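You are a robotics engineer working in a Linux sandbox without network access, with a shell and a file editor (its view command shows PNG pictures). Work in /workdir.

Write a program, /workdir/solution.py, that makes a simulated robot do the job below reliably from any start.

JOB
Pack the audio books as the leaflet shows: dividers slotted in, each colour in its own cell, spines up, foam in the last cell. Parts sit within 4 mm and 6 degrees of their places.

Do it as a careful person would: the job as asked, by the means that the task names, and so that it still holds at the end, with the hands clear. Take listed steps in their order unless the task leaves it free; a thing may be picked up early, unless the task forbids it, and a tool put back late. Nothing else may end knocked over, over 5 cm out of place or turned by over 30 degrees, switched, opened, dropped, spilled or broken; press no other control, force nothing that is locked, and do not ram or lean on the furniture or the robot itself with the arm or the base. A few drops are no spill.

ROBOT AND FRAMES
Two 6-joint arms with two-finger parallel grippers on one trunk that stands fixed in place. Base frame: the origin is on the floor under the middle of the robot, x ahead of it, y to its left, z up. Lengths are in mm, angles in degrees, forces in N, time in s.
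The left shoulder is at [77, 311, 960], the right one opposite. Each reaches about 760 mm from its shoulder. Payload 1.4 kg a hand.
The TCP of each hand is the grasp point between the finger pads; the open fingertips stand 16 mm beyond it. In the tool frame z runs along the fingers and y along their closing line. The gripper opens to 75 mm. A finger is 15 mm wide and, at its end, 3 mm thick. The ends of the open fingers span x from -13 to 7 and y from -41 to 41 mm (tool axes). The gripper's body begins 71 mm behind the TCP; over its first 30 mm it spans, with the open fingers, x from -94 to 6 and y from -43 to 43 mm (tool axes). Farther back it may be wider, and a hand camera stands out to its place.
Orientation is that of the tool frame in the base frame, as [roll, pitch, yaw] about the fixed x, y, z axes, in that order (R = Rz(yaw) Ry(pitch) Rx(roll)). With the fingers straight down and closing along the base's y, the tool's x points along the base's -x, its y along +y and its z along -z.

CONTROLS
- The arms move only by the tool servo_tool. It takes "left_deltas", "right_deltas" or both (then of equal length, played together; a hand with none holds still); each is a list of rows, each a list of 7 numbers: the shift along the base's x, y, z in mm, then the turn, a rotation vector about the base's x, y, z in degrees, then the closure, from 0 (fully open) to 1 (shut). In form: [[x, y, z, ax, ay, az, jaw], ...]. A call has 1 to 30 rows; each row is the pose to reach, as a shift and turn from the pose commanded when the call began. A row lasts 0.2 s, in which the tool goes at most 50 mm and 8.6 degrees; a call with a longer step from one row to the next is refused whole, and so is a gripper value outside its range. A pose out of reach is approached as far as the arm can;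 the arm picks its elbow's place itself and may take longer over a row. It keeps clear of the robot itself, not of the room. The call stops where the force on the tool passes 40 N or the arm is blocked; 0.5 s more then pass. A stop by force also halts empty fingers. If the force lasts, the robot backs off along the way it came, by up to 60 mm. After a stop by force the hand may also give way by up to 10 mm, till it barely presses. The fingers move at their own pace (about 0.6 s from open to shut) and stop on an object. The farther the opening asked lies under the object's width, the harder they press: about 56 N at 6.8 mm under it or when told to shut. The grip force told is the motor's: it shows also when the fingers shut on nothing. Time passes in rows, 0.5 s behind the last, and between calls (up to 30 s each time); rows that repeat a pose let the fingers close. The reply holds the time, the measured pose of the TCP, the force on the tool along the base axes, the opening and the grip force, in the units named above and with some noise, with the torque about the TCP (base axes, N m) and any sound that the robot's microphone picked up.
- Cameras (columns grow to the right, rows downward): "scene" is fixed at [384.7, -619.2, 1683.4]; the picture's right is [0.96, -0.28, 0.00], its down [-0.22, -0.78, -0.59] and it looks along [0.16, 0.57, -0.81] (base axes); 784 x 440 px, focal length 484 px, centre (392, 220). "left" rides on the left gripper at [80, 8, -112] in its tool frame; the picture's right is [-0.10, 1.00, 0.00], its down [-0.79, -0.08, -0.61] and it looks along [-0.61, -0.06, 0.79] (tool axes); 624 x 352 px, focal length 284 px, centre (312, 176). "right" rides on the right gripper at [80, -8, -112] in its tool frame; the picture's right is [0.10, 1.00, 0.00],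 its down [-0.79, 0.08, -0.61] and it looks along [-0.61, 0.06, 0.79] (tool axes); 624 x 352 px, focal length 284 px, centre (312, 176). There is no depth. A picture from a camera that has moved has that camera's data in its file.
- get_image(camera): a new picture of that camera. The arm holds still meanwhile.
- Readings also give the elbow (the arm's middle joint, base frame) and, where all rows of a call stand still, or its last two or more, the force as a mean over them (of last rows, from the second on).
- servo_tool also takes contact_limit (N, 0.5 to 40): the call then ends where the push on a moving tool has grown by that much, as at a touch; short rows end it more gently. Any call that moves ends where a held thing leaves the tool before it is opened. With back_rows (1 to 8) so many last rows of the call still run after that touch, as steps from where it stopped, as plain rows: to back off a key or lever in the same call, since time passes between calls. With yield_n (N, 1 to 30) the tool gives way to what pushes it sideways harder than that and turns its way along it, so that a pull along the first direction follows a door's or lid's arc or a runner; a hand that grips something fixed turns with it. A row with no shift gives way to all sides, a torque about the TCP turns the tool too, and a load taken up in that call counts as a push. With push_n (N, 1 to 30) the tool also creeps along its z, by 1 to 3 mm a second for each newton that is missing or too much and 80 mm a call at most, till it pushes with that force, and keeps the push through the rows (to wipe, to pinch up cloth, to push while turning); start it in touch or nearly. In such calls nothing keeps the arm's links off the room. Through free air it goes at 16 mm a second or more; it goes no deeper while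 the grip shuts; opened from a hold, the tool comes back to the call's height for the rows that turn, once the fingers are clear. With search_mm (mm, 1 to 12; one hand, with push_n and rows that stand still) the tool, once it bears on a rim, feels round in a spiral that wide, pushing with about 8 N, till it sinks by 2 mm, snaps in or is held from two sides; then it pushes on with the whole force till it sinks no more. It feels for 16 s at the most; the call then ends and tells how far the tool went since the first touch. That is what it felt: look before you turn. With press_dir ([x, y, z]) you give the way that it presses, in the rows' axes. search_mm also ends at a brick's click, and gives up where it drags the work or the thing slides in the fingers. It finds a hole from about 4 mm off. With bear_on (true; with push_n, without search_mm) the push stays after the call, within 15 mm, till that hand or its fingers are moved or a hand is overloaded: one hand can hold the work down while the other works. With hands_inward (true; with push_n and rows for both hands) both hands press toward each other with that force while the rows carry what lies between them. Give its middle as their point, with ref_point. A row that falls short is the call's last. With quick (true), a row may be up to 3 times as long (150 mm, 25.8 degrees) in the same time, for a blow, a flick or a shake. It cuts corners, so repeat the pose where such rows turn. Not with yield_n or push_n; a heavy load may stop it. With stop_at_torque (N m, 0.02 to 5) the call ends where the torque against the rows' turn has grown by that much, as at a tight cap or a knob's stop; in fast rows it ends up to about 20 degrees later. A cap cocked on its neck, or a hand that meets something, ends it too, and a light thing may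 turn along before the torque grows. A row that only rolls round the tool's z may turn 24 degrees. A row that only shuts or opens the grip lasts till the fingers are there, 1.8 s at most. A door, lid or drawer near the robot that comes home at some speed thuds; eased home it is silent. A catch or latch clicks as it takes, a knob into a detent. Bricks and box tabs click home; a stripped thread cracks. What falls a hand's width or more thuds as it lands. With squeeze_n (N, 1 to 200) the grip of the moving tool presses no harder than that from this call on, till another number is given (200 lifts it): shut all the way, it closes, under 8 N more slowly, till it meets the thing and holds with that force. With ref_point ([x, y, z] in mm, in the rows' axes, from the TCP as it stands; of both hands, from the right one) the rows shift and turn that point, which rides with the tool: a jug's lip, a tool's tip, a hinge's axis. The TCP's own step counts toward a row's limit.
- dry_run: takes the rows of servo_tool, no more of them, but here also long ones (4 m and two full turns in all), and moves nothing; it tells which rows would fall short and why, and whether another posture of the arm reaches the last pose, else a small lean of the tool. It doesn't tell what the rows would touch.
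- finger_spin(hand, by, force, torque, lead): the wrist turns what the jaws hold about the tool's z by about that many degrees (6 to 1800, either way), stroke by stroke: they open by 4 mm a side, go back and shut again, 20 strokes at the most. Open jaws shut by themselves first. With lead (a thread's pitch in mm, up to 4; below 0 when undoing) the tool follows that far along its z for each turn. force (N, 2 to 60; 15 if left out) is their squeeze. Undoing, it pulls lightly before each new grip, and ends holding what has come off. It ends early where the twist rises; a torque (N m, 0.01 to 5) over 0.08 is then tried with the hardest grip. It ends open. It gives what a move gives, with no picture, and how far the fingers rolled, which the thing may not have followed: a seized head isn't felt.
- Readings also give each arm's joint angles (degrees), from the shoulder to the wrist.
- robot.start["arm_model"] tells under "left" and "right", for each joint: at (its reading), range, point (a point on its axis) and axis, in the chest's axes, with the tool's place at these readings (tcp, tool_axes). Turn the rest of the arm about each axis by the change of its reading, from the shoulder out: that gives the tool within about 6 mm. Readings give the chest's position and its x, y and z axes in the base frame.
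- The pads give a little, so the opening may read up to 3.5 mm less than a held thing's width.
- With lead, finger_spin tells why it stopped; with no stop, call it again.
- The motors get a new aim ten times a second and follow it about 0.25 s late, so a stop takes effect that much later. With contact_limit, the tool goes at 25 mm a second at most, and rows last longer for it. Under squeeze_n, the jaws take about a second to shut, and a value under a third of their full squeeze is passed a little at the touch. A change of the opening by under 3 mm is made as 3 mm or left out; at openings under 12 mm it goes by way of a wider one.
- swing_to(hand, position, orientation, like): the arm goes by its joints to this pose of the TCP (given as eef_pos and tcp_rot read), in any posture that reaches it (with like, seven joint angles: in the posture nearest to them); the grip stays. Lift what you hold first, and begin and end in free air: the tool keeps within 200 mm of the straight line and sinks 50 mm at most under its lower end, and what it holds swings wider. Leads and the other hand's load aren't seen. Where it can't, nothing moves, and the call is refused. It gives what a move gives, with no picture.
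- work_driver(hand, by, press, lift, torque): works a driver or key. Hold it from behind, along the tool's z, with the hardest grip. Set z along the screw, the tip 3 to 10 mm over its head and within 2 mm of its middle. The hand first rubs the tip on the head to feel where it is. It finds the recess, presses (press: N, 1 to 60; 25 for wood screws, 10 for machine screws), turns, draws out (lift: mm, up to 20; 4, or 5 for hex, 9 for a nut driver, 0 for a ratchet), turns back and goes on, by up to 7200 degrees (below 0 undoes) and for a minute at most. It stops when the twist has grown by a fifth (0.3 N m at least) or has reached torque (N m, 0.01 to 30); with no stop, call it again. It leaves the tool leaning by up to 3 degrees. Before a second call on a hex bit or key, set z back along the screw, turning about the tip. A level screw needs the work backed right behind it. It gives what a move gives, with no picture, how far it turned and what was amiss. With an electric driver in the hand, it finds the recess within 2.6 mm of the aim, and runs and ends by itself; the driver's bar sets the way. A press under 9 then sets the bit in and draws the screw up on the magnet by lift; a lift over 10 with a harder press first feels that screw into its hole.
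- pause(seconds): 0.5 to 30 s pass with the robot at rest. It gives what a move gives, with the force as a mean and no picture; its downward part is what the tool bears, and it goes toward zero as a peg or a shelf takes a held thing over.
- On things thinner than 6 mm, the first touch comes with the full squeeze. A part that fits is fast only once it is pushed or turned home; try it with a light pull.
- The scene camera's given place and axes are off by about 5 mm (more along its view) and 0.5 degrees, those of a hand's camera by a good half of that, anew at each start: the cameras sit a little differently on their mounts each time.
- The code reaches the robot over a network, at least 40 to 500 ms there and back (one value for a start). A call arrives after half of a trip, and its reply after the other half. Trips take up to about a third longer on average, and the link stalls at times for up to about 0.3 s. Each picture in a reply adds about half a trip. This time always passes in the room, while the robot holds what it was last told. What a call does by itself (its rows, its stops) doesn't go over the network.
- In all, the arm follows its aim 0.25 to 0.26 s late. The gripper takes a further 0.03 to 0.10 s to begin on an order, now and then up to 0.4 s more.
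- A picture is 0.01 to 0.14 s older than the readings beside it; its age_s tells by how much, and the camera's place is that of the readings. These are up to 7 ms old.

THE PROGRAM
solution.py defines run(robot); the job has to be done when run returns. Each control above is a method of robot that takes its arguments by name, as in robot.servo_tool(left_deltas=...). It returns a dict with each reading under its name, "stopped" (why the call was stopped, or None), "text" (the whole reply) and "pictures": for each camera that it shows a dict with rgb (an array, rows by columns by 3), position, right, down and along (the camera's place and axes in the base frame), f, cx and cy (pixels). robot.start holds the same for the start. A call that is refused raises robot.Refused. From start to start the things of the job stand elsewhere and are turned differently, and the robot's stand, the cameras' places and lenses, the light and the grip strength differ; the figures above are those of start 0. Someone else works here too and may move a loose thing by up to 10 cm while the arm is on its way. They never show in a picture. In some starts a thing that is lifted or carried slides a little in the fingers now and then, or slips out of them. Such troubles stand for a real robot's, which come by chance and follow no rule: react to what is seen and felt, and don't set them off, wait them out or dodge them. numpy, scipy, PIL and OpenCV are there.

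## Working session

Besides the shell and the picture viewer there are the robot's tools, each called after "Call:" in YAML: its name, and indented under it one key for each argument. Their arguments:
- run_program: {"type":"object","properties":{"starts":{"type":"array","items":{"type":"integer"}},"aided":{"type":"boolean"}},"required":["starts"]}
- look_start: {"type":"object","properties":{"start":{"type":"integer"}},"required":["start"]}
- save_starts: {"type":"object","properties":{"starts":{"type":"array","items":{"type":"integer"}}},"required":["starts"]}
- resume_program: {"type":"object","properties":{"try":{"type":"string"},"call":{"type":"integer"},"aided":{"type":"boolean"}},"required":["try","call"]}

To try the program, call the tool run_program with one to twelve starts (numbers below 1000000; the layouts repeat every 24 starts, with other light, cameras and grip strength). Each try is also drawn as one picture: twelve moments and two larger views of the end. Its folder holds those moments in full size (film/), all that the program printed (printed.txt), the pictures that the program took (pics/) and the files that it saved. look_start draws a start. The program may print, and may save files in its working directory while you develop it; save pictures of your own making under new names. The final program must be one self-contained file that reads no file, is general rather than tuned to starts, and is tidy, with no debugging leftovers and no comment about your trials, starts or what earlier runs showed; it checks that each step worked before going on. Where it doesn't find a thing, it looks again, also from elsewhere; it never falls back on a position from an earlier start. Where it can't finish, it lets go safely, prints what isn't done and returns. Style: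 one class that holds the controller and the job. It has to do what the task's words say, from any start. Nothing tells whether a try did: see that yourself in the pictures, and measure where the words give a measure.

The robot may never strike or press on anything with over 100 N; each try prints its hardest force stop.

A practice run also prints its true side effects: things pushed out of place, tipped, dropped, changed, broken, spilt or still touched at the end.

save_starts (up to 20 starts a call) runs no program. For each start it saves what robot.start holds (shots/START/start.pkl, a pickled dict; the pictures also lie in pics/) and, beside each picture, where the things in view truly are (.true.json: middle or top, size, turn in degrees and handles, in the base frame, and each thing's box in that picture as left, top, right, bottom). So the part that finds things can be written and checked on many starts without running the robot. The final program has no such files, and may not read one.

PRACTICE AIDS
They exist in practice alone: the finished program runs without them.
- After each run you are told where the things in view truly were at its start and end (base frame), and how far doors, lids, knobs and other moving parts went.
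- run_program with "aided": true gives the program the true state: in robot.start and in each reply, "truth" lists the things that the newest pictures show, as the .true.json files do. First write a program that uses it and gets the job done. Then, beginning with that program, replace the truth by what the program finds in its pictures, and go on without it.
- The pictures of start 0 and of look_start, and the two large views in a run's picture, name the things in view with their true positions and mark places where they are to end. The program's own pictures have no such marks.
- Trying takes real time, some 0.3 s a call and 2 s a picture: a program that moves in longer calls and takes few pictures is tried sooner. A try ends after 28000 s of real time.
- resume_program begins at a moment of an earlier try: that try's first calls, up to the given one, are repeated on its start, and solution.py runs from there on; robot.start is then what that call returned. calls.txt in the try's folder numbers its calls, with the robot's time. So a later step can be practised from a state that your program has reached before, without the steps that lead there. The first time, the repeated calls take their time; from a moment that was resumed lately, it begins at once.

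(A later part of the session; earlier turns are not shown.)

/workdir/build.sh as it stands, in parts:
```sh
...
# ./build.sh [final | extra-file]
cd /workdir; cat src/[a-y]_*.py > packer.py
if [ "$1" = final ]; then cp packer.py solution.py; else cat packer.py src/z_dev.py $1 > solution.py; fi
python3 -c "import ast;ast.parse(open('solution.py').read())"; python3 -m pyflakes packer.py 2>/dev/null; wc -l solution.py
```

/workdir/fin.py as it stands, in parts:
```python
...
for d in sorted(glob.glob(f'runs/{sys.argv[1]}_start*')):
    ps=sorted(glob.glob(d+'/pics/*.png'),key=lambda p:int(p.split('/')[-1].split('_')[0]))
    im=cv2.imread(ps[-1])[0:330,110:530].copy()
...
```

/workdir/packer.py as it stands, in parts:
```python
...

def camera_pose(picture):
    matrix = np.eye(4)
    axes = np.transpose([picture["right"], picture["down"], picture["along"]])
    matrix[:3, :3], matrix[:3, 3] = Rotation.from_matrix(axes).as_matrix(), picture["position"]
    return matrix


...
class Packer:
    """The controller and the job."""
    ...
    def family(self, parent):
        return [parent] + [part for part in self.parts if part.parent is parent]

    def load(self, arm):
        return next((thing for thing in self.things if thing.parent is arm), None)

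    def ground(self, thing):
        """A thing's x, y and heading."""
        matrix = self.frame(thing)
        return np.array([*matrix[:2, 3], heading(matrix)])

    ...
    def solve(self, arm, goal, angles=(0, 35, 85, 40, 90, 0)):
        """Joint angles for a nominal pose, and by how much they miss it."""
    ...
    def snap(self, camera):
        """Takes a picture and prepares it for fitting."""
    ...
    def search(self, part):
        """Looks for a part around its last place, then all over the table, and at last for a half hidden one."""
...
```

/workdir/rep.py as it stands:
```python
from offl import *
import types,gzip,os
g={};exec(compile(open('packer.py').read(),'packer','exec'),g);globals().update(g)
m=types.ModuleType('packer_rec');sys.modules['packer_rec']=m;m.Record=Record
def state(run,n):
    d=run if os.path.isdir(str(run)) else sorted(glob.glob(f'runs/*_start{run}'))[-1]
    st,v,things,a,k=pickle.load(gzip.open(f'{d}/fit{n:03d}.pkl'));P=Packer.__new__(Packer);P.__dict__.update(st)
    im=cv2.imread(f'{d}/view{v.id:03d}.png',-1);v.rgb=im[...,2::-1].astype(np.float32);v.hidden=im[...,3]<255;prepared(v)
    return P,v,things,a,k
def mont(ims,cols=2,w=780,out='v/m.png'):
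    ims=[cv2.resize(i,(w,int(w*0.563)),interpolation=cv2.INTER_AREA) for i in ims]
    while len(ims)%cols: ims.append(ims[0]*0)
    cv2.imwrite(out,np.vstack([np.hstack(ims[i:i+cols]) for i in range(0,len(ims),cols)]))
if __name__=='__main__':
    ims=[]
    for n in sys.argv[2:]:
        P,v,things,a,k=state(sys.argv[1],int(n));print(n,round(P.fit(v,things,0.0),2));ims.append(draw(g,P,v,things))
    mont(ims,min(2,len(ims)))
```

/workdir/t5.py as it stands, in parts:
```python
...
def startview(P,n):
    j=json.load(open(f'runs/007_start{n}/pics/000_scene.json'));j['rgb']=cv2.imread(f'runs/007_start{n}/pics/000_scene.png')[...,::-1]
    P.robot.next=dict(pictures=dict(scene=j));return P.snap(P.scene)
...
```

View /workdir/v/m.png

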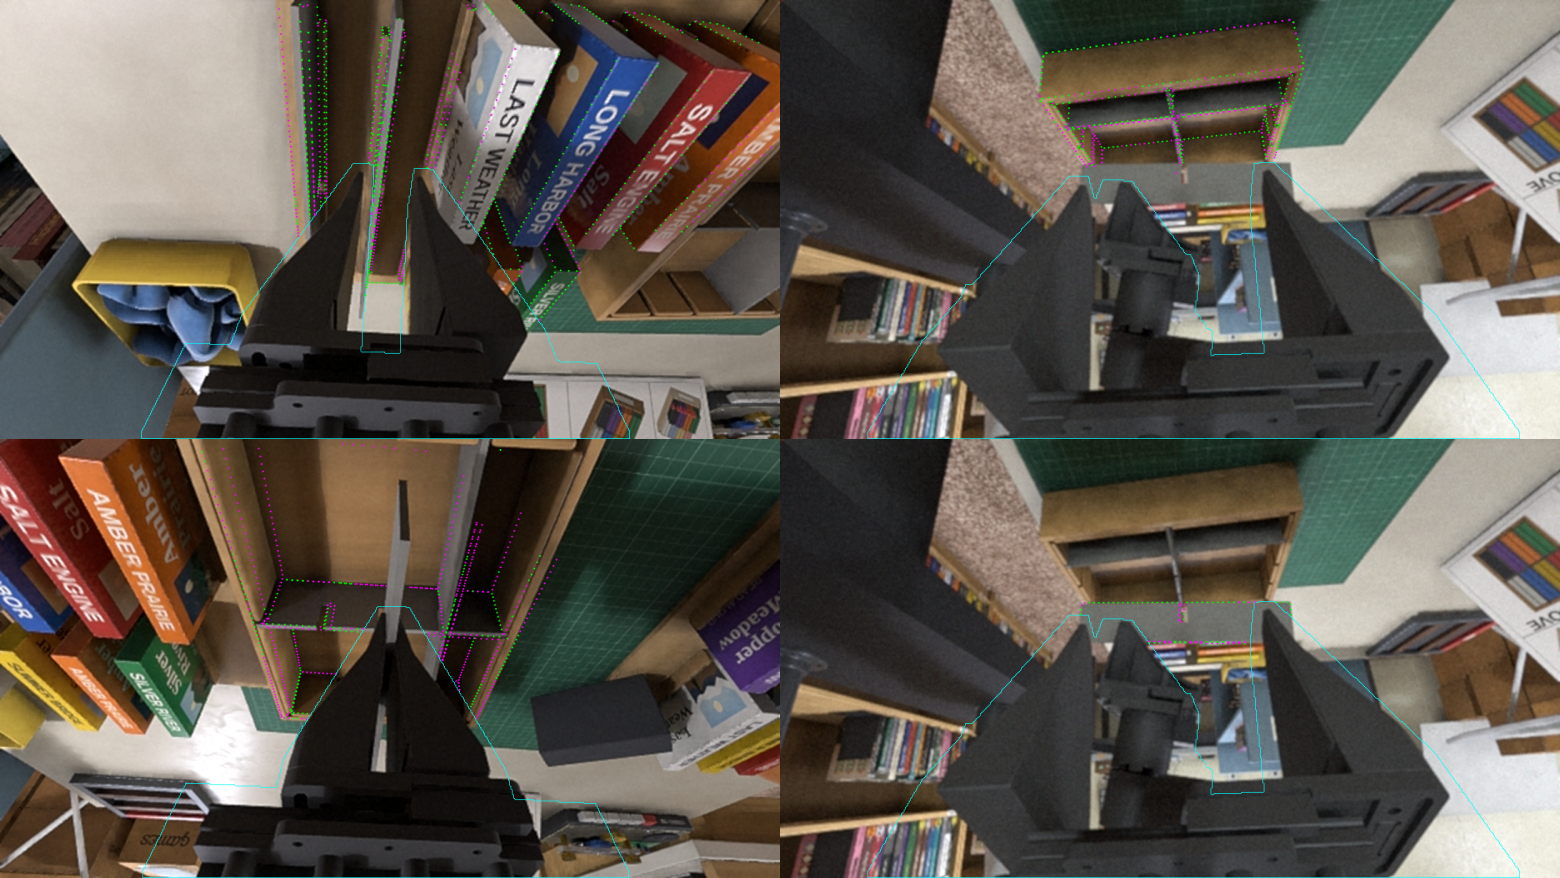

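```bash
cd /workdir && python3 rep.py runs/047_start499 1 2 7 12 22 27 >/dev/null; for d in runs/04[4-7]_start*; do [ -f $d/log.txt ] && echo "${d#runs/} $(awk '/SURVEY/{exit} /rackx2/{printf "%s/%s ", substr($7,3), substr($8,3)}' $d/log.txt)"; done
```

```text
044_start456 0.76/4.5 0.66/6.3 0.65/5.4 0.69/4.6 0.76/2.4 0.68/5.7 0.69/5.3 0.73/4.2 0.67/2.7 
044_start457 0.66/3.3 0.65/5.9 0.66/6.9 0.70/4.2 0.72/3.7 0.69/5.0 0.69/5.5 0.72/3.8 0.72/2.5 
044_start458 0.67/2.9 0.71/5.7 0.70/6.1 0.74/5.5 0.75/2.5 0.57/6.7 0.61/5.5 0.59/4.6 0.58/3.3 
044_start459 0.74/2.5 0.62/5.8 0.61/4.8 0.64/4.9 0.68/3.2 0.67/7.4 0.69/6.0 0.72/4.8 0.65/3.5 
044_start460 0.62/3.2 0.63/6.7 0.60/6.2 0.66/5.0 0.64/2.8 0.54/5.7 0.53/5.9 0.59/4.9 0.61/3.0 
044_start461 0.67/3.5 0.67/6.5 0.64/7.7 0.67/5.5 0.71/3.2 0.72/6.0 0.74/4.9 0.73/5.0 0.71/3.4 
044_start462 0.69/2.7 0.55/7.5 0.49/5.2 0.58/5.4 0.59/3.0 0.59/5.5 0.53/4.9 0.59/5.1 0.59/2.8 
044_start463 0.68/2.5 0.69/5.3 0.68/6.2 0.72/5.0 0.74/3.8 0.62/5.1 0.61/5.3 0.65/5.0 0.63/2.5 
044_start464 0.67/2.5 0.60/6.4 0.57/4.3 0.62/5.3 0.62/2.7 0.58/7.7 0.58/5.3 0.62/4.4 0.62/2.7 
044_start465 0.71/2.2 0.57/7.0 0.52/4.9 0.59/5.7 0.55/3.3 0.49/6.2 0.49/6.2 0.53/4.5 0.51/3.0 
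044_start466 0.64/2.7 0.67/6.3 0.64/5.6 0.71/5.5 0.74/4.5 0.73/4.5 0.73/5.1 0.75/4.1 0.73/2.8 
044_start475 0.59/3.6 0.61/6.4 0.54/4.9 0.60/5.3 0.59/3.0 0.65/5.5 0.62/5.3 0.67/4.5 0.68/2.7 
045_start480 0.62/2.6 0.71/5.4 0.70/4.5 0.74/5.0 0.77/2.8 0.68/7.2 0.67/6.5 0.71/4.9 0.67/2.5 
045_start481 0.79/2.3 0.72/4.5 0.72/6.3 0.77/4.0 0.76/3.2 0.63/6.0 0.61/5.0 0.66/4.2 0.67/2.7 
045_start482 0.64/2.5 0.45/7.1 0.46/4.5 0.52/5.1 0.45/3.5 0.51/7.5 0.50/4.4 0.54/5.3 0.53/2.6 
045_start483 0.75/3.2 0.71/4.9 0.67/5.1 0.70/5.5 0.74/2.5 0.66/5.5 0.68/5.9 0.72/4.0 0.65/3.3 
045_start484 0.69/2.4 0.60/5.7 0.59/5.4 0.66/7.5 0.66/4.2 0.49/5.5 0.50/5.3 0.53/5.1 0.53/2.0 
045_start485 0.69/2.6 0.54/7.6 0.51/5.2 0.54/5.1 0.55/3.1 0.62/6.2 0.63/5.9 0.67/5.6 0.65/3.0 
045_start486 0.72/3.5 0.70/5.2 0.69/5.5 0.72/5.3 0.76/2.6 0.74/5.1 0.72/4.8 0.74/4.7 0.73/2.7 
045_start487 0.75/3.1 0.70/5.0 0.68/4.8 0.75/5.0 0.76/2.8 0.71/6.7 0.70/5.4 0.73/5.1 0.68/2.5 
045_start488 0.72/2.7 0.66/6.4 0.67/4.3 0.71/5.7 0.74/3.2 0.64/5.6 0.70/6.6 0.70/3.7 0.67/2.6 
045_start489 0.72/2.5 0.56/5.6 0.56/4.2 0.60/7.2 0.60/3.5 0.71/6.5 0.74/6.0 0.73/4.8 0.73/3.2 
045_start490 0.68/3.7 0.50/6.2 0.51/5.2 0.58/4.8 0.59/4.6 0.65/7.1 0.64/7.8 0.66/5.7 0.63/3.3 
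045_start491 0.70/3.5 0.69/5.3 0.68/6.8 0.73/5.2 0.75/2.7 0.51/5.4 0.51/4.5 0.55/4.0 0.58/3.1 
047_start494 0.66/2.8 0.70/5.7 0.66/6.0 0.71/4.5 0.73/3.4 0.52/7.8 0.48/5.3 0.55/4.9 0.55/3.0 
047_start496 0.75/3.8 0.47/7.4 0.45/5.2 0.54/6.9 0.49/3.5 0.64/7.8 0.68/5.9 0.70/5.6 0.71/3.2 
047_start499 0.68/2.2 0.49/7.1 0.47/5.7 0.45/5.2 0.47/3.4 0.51/6.4 0.55/7.5 0.31/6.3 0.51/5.3 0.52/2.6 0.51/3.2 
```

View /workdir/v/m.png

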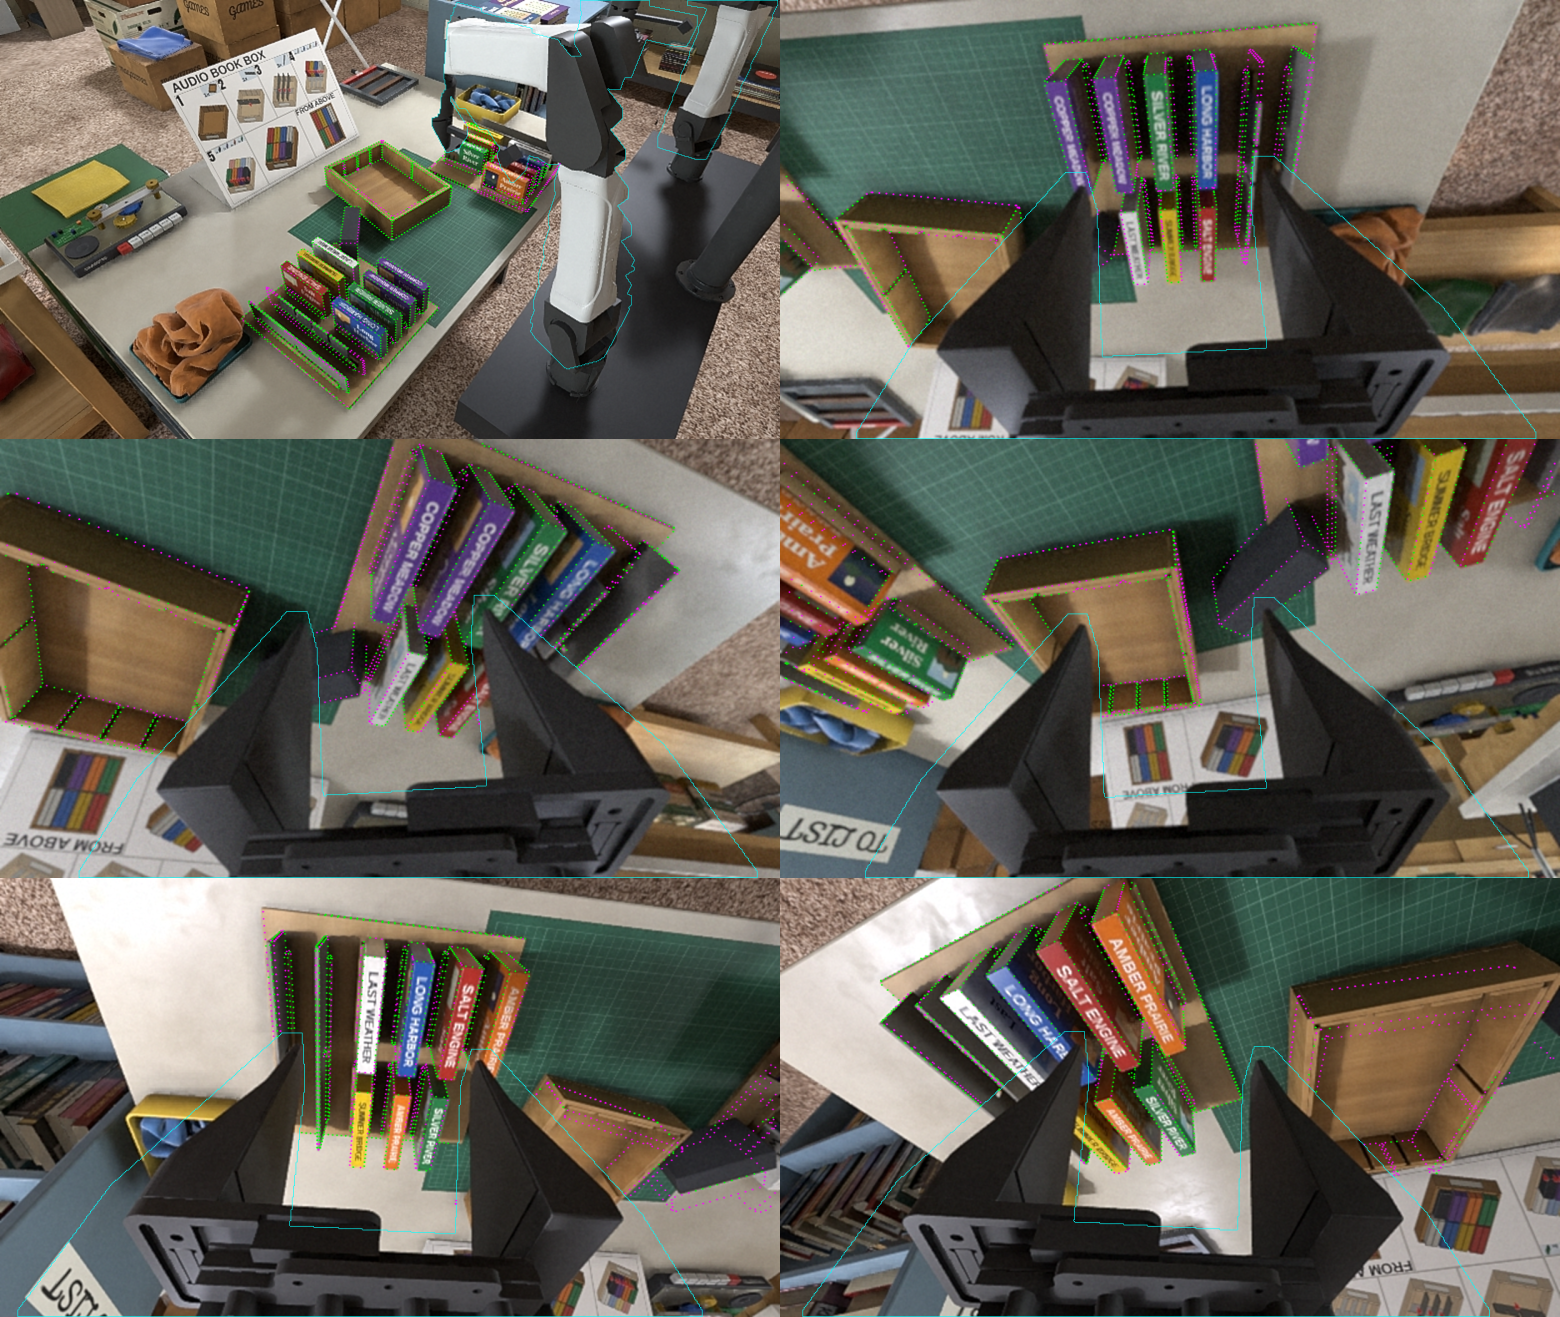

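Call:
save_starts:
  starts: [494,496,499]

```text
shots/494: start.pkl, pics/000_scene.true.json, pics/000_right.true.json, pics/000_left.true.json
shots/496: start.pkl, pics/000_scene.true.json, pics/000_right.true.json, pics/000_left.true.json
shots/499: start.pkl, pics/000_scene.true.json, pics/000_right.true.json, pics/000_left.true.json
```

```bash
cd /workdir && cat offl.py; cat > replay.py <<'EOF'
"""Replays a run's recorded pictures through the current program; motions are taken as ideal."""
import sys,os,glob,json,pickle,re,numpy as np,cv2,shutil
run=sys.argv[1].rstrip('/');limit=int(sys.argv[2]);start=int(run.split('start')[1])
out='/tmp/replay_'+os.path.basename(run)+(sys.argv[3] if len(sys.argv)>3 else '');shutil.rmtree(out,ignore_errors=True);os.makedirs(out)
g={};exec(compile(open('packer.py').read()+open('src/z_dev.py').read(),'packer','exec'),g)
P=g['Packer']
files=sorted((int(os.path.basename(f).split('_')[0]),os.path.abspath(f)) for f in glob.glob(run+'/pics/*.png'))
def pic(f):
    j=json.load(open(f[:-3]+'json'));j['rgb']=cv2.imread(f)[...,::-1];return j
st=pickle.load(open(f'shots/{start}/start.pkl','rb')) if os.path.exists(f'shots/{start}/start.pkl') else None
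if st is None:
    st=pickle.load(open(f'shots/{start%24}/start.pkl','rb'))
    real={c:pic(f) for n,f in files if n==0 for c in [f.split('_')[-1][:-4]]}
    st['pictures']['scene']=real['scene']
queue=[(n,f) for n,f in files if n>0]
class End(BaseException): pass
def put(s,arm,reading):
    arm.reading=arm.command=reading;arm.angles=s.solve(arm,reading,arm.angles)[0]
class R:
    start=st;n=0;truth=None
    class Refused(Exception): pass
    def get_image(r,camera):
        if not queue or queue[0][0]>limit: raise End
        n,f=queue.pop(0);r.n=n
        if not f.endswith(camera+'.png'): print('OUT OF STEP',camera,f);raise End
        for m,ff in [(n,f)]+[q for q in queue[:1] if q[0]==n+1]:
            for arm in S.arms:
                if ff.endswith(arm.name+'.png'): put(S,arm,g['camera_pose'](pic(ff))@g['inverse'](arm.camera.place))
        return {'pictures':{camera:pic(f)}}
def drive(s,arm,aims,*a,**k): put(s,arm,aims[-1]);arm.width=arm.opening or arm.width;return True
P.drive=P.send=drive;P.can_run=lambda *a:True
def set_jaws(s,arm,opening,**k):
    arm.opening=opening;arm.width=opening
    if opening==0:
        f=sys._getframe(3).f_locals;arm.width=f['width']-0.8 if 'width' in f else 10.5
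P.set_jaws=set_jaws
def overview(s):
    whole=s.snap(s.scene)
    while queue[0][1].endswith('scene.png'):
        view=s.snap(s.scene)
    return whole
os.chdir(out);sys.stdout=open('log.txt','w',buffering=1)
S=P(R())
try: S.run()
except End: pass
EOF
for s in 494 496; do python3 replay.py runs/046_start$s 200 & done; wait; for s in 494 496; do echo == $s; grep -v -E "^      (try|fit.*(cross|comb)x1)" /tmp/replay_046_start$s/log.txt | cut -c1-150 | head -150 | awk '/fit /{printf "%s%s:%s/%s ",substr($5,1,1),$6,substr($7,3),substr($8,3);next}/^   (glide|settle|closed|wiggle)/{next}{print}'; done
```

```text
import sys,pickle,cv2,numpy as np,glob,time
np.set_printoptions(precision=2,suppress=True,linewidth=200)
def load(parts):
    g={};exec(compile(''.join(open(p).read() for p in parts),'packer','exec'),g);return g
class Fake:
    def __init__(s,d): s.start=d['start'];s.d=d
    def get_image(s,camera): return s.next
def feed(P,i):
    c,r,rr=P.robot.d['log'][i]
    r=dict(r,pictures={k:dict(v,rgb=cv2.imdecode(v['rgb'],1)) for k,v in r['pictures'].items()});P.robot.next=r
    for a in P.arms: P.take_reading(a,rr)
    return P.snap({'scene':P.scene,'left':P.arms[0].camera,'right':P.arms[1].camera}[c])
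def draw(g,P,view,things=None,sc=2):
    im=cv2.resize(view.rgb.astype(np.uint8)[...,::-1],None,fx=sc,fy=sc,interpolation=cv2.INTER_CUBIC)
    cs,_=cv2.findContours(cv2.resize(view.hidden.astype(np.uint8),None,fx=sc,fy=sc),cv2.RETR_LIST,cv2.CHAIN_APPROX_SIMPLE);cv2.drawContours(im,cs,-1,(255,255,0),1)
    things=things or P.things;e=P.visible_edges(view,things,P.mean)
    if len(e.point):
        px,n,_,_=P.edge_geometry(view,things,e,P.mean);gap,cl=g['nearest_edges'](view.features,px,n,1.2);ok=cl*np.exp(-.5*(gap/.6)**2)>.4
        for p,o in zip(px,ok): cv2.circle(im,tuple(((p+0.5)*sc*4-2).round().astype(int)),3,(0,255,0) if o else(255,0,255),-1,cv2.LINE_AA,2)
    return im
== 494
   place rack [436. 326.] 0 0.40
   place rack [ 432. -258.] -4 0.26
   place box [606.  34.] -62 0.91
   place foam [630. 255.] -50 0.69
srackx22:0.66/2.7 lrackx22:0.69/6.0 lrackx22:0.67/5.4 lrackx22:0.71/4.3 lrackx22:0.75/3.4 rrackx22:0.52/6.0 rrackx22:0.48/4.3 rrackx22:0.53/4.5 rrackx22:0.53/3.3 SURVEY box [606.3  29.3 -62.5] foam [634.3 249.7 -45. ] 0.64 pur pur whi gre yel blu red com cro ora red gre blu ora whi yel cro cro foa
WALL left [-25.  -85.3  50.4   0.  150.    0. ] 9/9 from [606.3  29.3 -62.5] #34
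lboxx1:0.59/1.6 lboxx1:0.72/2.2 lboxx1:0.79/4.0 LABEL 1 box [401.4   4.7  -0.3] #71
GRIP comb divider left at=[-62.    0.   46.8] tilt=8 lean=0 roll=0 open=22 serves=True cost=8 #71
lrackx10:0.59/3.1 rboxx1:0.64/2.7 lboxx1:0.68/1.4    seen [ 1.8 84.1 88.5] [  3.1 -81.9 106.3] in hand [-62.6  -0.3  44.4  -0.  172.6   0.3] #84
rboxx1:0.63/0.8 lboxx1:0.66/1.7    seen [ 1.2 82.6 46.6] [  0.  -83.2  66. ] in hand [-63.2  -0.2  45.   -0.  172.9   0.3] #91
rboxx1:0.65/0.8 lboxx1:0.69/2.0    seen [ 0.9 83.3 43.4] [ -1.  -83.7  45. ] in hand [-63.8  -0.2  44.9   0.  172.8   0.3] #95
rboxx1:0.66/0.3 lboxx1:0.73/1.5    seen [ 0.7 82.   9.2] [ -0.9 -85.   10.1] in hand [-64.9  -0.2  45.2   0.  172.8   0.3] #98
rboxx2:0.64/1.3 lboxx2:0.72/2.5 INSPECT comb divider m=0.76 [ 0.6  0.5 -0.3  0.4 -0.5 -0.2] True #103
GRIP cross divider left at=[-68.    0.   46.8] tilt=8 lean=0 roll=0 open=22 serves=True cost=8 #103
lrackx9:0.64/4.5 rboxx2:0.52/2.7 lboxx2:0.78/3.8    seen [-119.6   42.4   87.6] [114.7  35.5 104.3] in hand [-67.2   0.   46.8   0.1 171.8  -0.1] #115
rboxx2:0.55/2.3 lboxx2:0.76/3.0    seen [-117.3   40.2   44.8] [116.7  38.9  65.7] in hand [-67.2   0.   47.1   0.1 172.   -0.1] #120
rboxx2:0.58/2.5 lboxx2:0.76/2.2    seen [-117.4   41.1   40.8] [117.5  40.9  48.3] in hand [-67.5   0.   48.1   0.2 172.2  -0.1] #123
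rboxx2:0.59/1.2 lboxx2:0.81/0.9    seen [-117.    41.2   10.8] [118.   40.4  15.5] in hand [-67.6  -0.   46.1   0.2 171.8  -0.1] #126
rboxx3:0.61/3.9 lboxx3:0.77/3.7 INSPECT cross divider m=0.76 [ 0.6 -2.   2.3 -3.8  0.2 -0.1] True #131
GRIP cross divider right at=[-68.    0.   46.8] tilt=8 lean=0 roll=0 open=22 serves=True cost=8 #131
rrackx10:0.58/3.2 lboxx3:0.70/2.5 rboxx3:0.60/3.0    seen [-127.    -9.3   90.2] [106.3  13.1 108. ] in hand [-67.5   0.1  46.1   0.2 172.1  -0.1] #143
lboxx3:0.70/1.7 rboxx3:0.63/2.6    seen [-119.5  -10.9   56.3] [112.4  13.3  85.1] in hand [-67.4   0.2  46.    0.2 172.   -0.1] #156
Trying again: the cross divider caught on the rim
lboxx3:0.72/1.9 rboxx3:0.61/2.9    seen [-119.9  -13.5   74.6] [112.3   8.  104. ] in hand [-67.6   0.2  46.4   0.3 172.3  -0.2] #161
lboxx3:0.68/1.2 rboxx3:0.62/3.2    seen [-119.6  -11.1   56.1] [112.7  14.1  81.5] in hand [-67.4   0.2  45.6   0.3 170.7  -0.3] #171
Trying again: the cross divider caught on the rim
lboxx3:0.70/0.9 rboxx3:0.60/3.4    seen [-119.   -13.5   80.9] [113.1   7.4 110.7] in hand [-67.8   0.2  46.9   0.4 170.9  -0.3] #176
lboxx3:0.68/0.7 rboxx3:0.59/3.1    seen [-111.7  -10.2   42.3] [120.2   9.7  74.8] in hand [-67.6   0.2  45.8   0.3 170.7  -0.3] #184
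lboxx3:0.75/1.4 rboxx3:0.42/1.6    seen [-111.5  -10.6   39.9] [122.    8.8  58.4] in hand [-67.6   0.2  45.3   0.3 170.6  -0.3] #187
lboxx3:0.75/1.0 rboxx3:0.44/3.1    seen [-107.5   -8.6   37.7] [125.8   8.9  59. ] in hand [-68.    0.3  45.    0.2 170.3  -0.3] #190
Trying again: the far end of the cross divider doesn't go in
lboxx3:0.72/1.4 rboxx3:0.52/3.9    seen [-115.4  -15.6   75.3] [117.    2.1 105.5] in hand [-67.7   0.2  46.3   0.3 171.1  -0.3] #195
== 496
   place rack [492. 386.] 0 0.44
   place rack [ 492. -186.] 4 0.42
   place box [612.  58.] 2 0.85
   place foam [715. 265.] -40 0.78
srackx22:0.75/3.8 lrackx22:0.47/6.8 lrackx22:0.45/4.7 lrackx22:0.52/6.9 lrackx22:0.49/3.4 rrackx22:0.66/8.9 rrackx22:0.66/6.3 rrackx22:0.70/5.0 rrackx22:0.72/2.7 SURVEY box [616.6  55.1   3.2] foam [721.6 263.  -41.8] 0.76 pur pur whi gre yel blu red com cro ora red gre blu ora whi yel cro cro foa
WALL left [-25.   85.3  50.4   0.  160.    0. ] 7/7 from [616.6  55.1   3.2] #28
lboxx1:0.53/2.6 lboxx1:0.57/4.1 WALL left [-25.   85.3  50.    0.  170.    0. ] 2/2 from [457.7  36.    3.1] #58
lboxx1:0.59/1.9 lboxx1:0.54/1.7 lboxx1:0.55/2.1 LABEL -1 box [455.   30.5   0.5] #83
GRIP comb divider left at=[-62.    0.   46.8] tilt=8 lean=0 roll=0 open=22 serves=True cost=8 #83
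lrackx10:0.49/4.3 rboxx1:0.77/1.0 lboxx1:0.48/2.1    seen [ 0.6 85.6 87.9] [  2.5 -80.7 103.4] in hand [-61.7   0.   44.4  -0.  172.   -0.1] #95
rboxx1:0.78/0.9 lboxx1:0.47/2.7    seen [-0.3 82.8 46.4] [ -0.2 -83.3  63.9] in hand [-62.2  -0.   44.3  -0.1 172.2  -0.1] #100
rboxx1:0.79/0.9 lboxx1:0.48/2.1    seen [ 0.1 83.6 45.8] [  0.3 -83.4  47.9] in hand [-61.5   0.   44.8  -0.1 172.4  -0.2] #103
rboxx1:0.80/0.4 lboxx1:0.50/2.4    seen [-0.4 82.9 10.8] [ -1.  -84.1  11.2] in hand [-62.    0.   44.9  -0.1 172.6  -0.2] #107
rboxx2:0.79/1.1 lboxx2:0.50/3.3 INSPECT comb divider m=0.80 [-0.2 -0.5  0.5 -0.6 -0.3 -0.3] True #111
GRIP cross divider left at=[-68.    0.   46.8] tilt=8 lean=0 roll=0 open=22 serves=True cost=8 #111
lrackx9:0.48/2.2 rboxx2:0.70/2.2 lboxx2:0.56/2.3    seen [-116.7   39.1   88.3] [117.7  38.5 105.2] in hand [-68.2  -0.1  47.    0.  172.    0.4] #124
rboxx2:0.72/1.5 lboxx2:0.51/3.0    seen [-117.3   41.4   48. ] [116.9  42.2  67.2] in hand [-68.   -0.3  46.9  -0.  172.5   0.7] #128
rboxx2:0.74/2.0 lboxx2:0.51/1.6    seen [-118.7   40.8   45.5] [116.3  40.1  45.1] in hand [-68.1  -0.4  47.5   0.  172.1   1. ] #131
rboxx2:0.78/1.7 lboxx2:0.52/2.0    seen [-116.6   41.1   12.2] [118.4  40.7  11.4] in hand [-69.3  -0.4  46.5  -0.  172.1   1.1] #135
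rboxx3:0.79/2.6 lboxx3:0.53/2.9 INSPECT cross divider m=0.77 [ 1.4 -0.7  2.  -1.6  0.2 -0. ] True #139
GRIP cross divider right at=[-68.    0.   46.8] tilt=8 lean=0 roll=0 open=22 serves=True cost=8 #139
rrackx10:0.62/5.5 lboxx3:0.48/3.7 rboxx3:0.76/3.1    seen [-118.1    1.2   86.9] [116.3   2.  103.2] in hand [-67.6   0.2  44.3  -0.1 172.   -0.5] #152
lboxx3:0.49/2.6 rboxx3:0.72/4.2    seen [-116.8    0.3   44.5] [117.2   0.6  66.3] in hand [-67.    0.5  45.7  -0.1 173.1  -0.8] #157
lboxx3:0.45/1.3 rboxx3:0.69/1.7    seen [-118.1   -0.8   44.7] [116.9  -0.3  43.5] in hand [-67.7   0.7  45.1  -0.1 172.6  -1.2] #160
lboxx3:0.55/2.4 rboxx3:0.72/6.0    seen [-116.7   -0.4   12. ] [118.3  -1.   11.8] in hand [-67.7   0.7  43.6  -0.1 172.4  -1.2] #163
lboxx4:0.56/3.1 rboxx4:0.71/5.2 INSPECT cross divider m=0.67 [-1.8  0.4  2.6  1.1  0.2 -0.2] True #167
GRIP cross divider right at=[-68.    0.   46.8] tilt=8 lean=0 roll=0 open=22 serves=True cost=8 #167
rrackx9:0.63/4.7 lboxx4:0.55/4.6 rboxx4:0.74/3.8    seen [-116.7  -40.4   85.8] [117.5 -40.1 105.2] in hand [-68.2   0.1  45.    0.  172.8  -0. ] #180
lboxx4:0.55/2.3 rboxx4:0.77/4.0    seen [-117.6  -40.2   -4.3] [116.9 -39.1  11.4] in hand [-65.7   0.8  95.4   0.1 172.1  -0.7] #186
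lboxx4:0.58/2.4 rboxx4:0.74/2.2    seen [-118.3  -40.7   45. ] [116.7 -43.3  43.3] in hand [-67.7   0.6  93.4  -1.  171.6  -0. ] #191
lboxx4:0.49/0.9 rboxx4:0.76/2.7    seen [-120.4  -42.     9.2] [114.6 -43.    5.6] in hand [-66.2   1.   94.   -1.3 171.   -0.4] #194
lboxx5:0.44/2.6 rboxx5:0.71/3.3 INSPECT cross divider m=0.31 [-0.2  0.1 -4.5 -0.6  2.6 -0.6] False #198
Trying again: the cross divider doesn't sit in its place
```

```bash
cd /workdir && grep -B12 "#186" /tmp/replay_046_start496/log.txt | cut -c1-130 | tail -9; python3 - <<'EOF'
from rep import *
import json
print([ (t['name'],t['size']) for t in json.load(open('shots/494/pics/000_scene.true.json'))['things'][:4]] if isinstance(json.load(open('shots/494/pics/000_scene.true.json')),dict) else json.load(open('shots/494/pics/000_scene.true.json'))[:3])
def truth(s):
    j=json.load(open(f'shots/{s%24}/pics/000_scene.true.json'));T=j['things'] if isinstance(j,dict) else j
    b=[t for t in T if t['name']=='cassette box'][0];c=[t for t in T if t['name']=='comb divider'][0]['centre']
    return np.array([*b['centre'][:2],(b['yaw']+180)%180-90]),np.array([c[0],c[1]-67,0]),np.array([c[0],c[1]-67-590,0])
for d in sorted(glob.glob('runs/04[0-7]_start*')):
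    if not os.path.exists(d+'/fit002.pkl'): continue
    st,v,things,a,k=pickle.load(gzip.open(d+'/fit002.pkl'));P=Packer.__new__(Packer);P.__dict__.update(st)
    if v.camera.name!='left' or len(things)<20: continue
    T=truth(int(d.split('start')[1]));E=[P.ground(h)-t for h,t in zip((P.box,*P.racks),T)];E[0][2]=(E[0][2]+90)%180-90
    rel=[e-E[0] for e in E[1:]]
    if max(np.abs(r*(1,1,4)).max() for r in rel)>6: print(d[5:],np.round(E[0]),np.round(rel[0],1),np.round(rel[1],1),[round(float(np.nanmean([t.match for t in P.family(h)])),2) for h in (P.box,*P.racks)])
print(len(glob.glob('runs/04[0-7]_start*/fit002.pkl')))
EOF
grep -h "INSPECT c" runs/04[3-7]*/log.txt | python3 -c "
import sys,re,numpy as np
D={}
for l in sys.stdin: D.setdefault(l.split()[1],[]).append([float(x) for x in re.search(r'\[(.*)\]',l).group(1).split()])
for k,v in D.items(): print(k,len(v),np.percentile(v,[2,50,98],axis=0).round(1).tolist())"
```

```text
   settle [-116.5  -40.9   60.9] [117.7 -41.4  79.3] #180
   glide [-117.8  -38.1   45.9] [115.  -49.7  73.4] #180
      fit 121 view 52 left boxx4 m=0.55 z=2.3
      fit 122 view 53 right boxx4 m=0.77 z=4.0
      fit 123 view 52 left crossx1 m=0.39 z=1.3
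      fit 124 view 52 left crossx1 m=0.67 z=2.8
      fit 125 view 53 right crossx1 m=nan 
   seen [-117.6  -40.2   -4.3] [116.9 -39.1  11.4] in hand [-65.7   0.8  95.4   0.1 172.1  -0.7] #186
   glide [-119.1  -40.8   43.9] [115.8 -41.3  44.4] #186
[('cassette box', [181.0, 250.0, 57.0]), ('comb divider', [167.0, 3.0, 48.0]), ('cross divider', [235.0, 3.0, 48.0]), ('cross divider', [235.0, 3.0, 48.0])]
040_start420 [ 8. -2.  1.] [-2.9  0.2 -0.2] [ 3.9 -3.   4. ] [0.77, 0.79, 0.53]
042_start437 [-6.  4.  0.] [ 0.8  1.3 -0.2] [-0.2 -1.5  2.6] [0.69, 0.73, 0.4]
042_start443 [14.  2.  1.] [-6.3 -3.4  0.6] [ 2.1 -4.4  0.1] [0.66, 0.69, 0.77]
045_start484 [22. 10.  2.] [-5.9 -1.3 -0.8] [ 1.1 -2.2 -1.9] [0.68, 0.75, 0.77]
045_start488 [16. -3.  1.] [-4.2 -0.4 -0.8] [ 2.1 -6.4 -0.9] [0.63, 0.76, 0.8]
047_start499 [-4. -9. -0.] [ 2.9  2.2 -0.4] [ 2.5 -4.2  4.2] [0.73, 0.77, 0.59]
63
comb 39 [[-0.8, -1.8, -0.3, -1.8, -0.6, -0.2], [0.0, -0.1, 0.2, -0.1, -0.2, 0.1], [1.3, 0.9, 0.8, 1.8, 0.2, 0.5]]
cross 117 [[-1.8, -2.3, -0.6, -3.7, -0.5, -0.7], [0.0, -0.4, 2.1, -0.6, 0.0, 0.0], [1.7, 1.5, 3.7, 3.6, 0.6, 0.6]]
```

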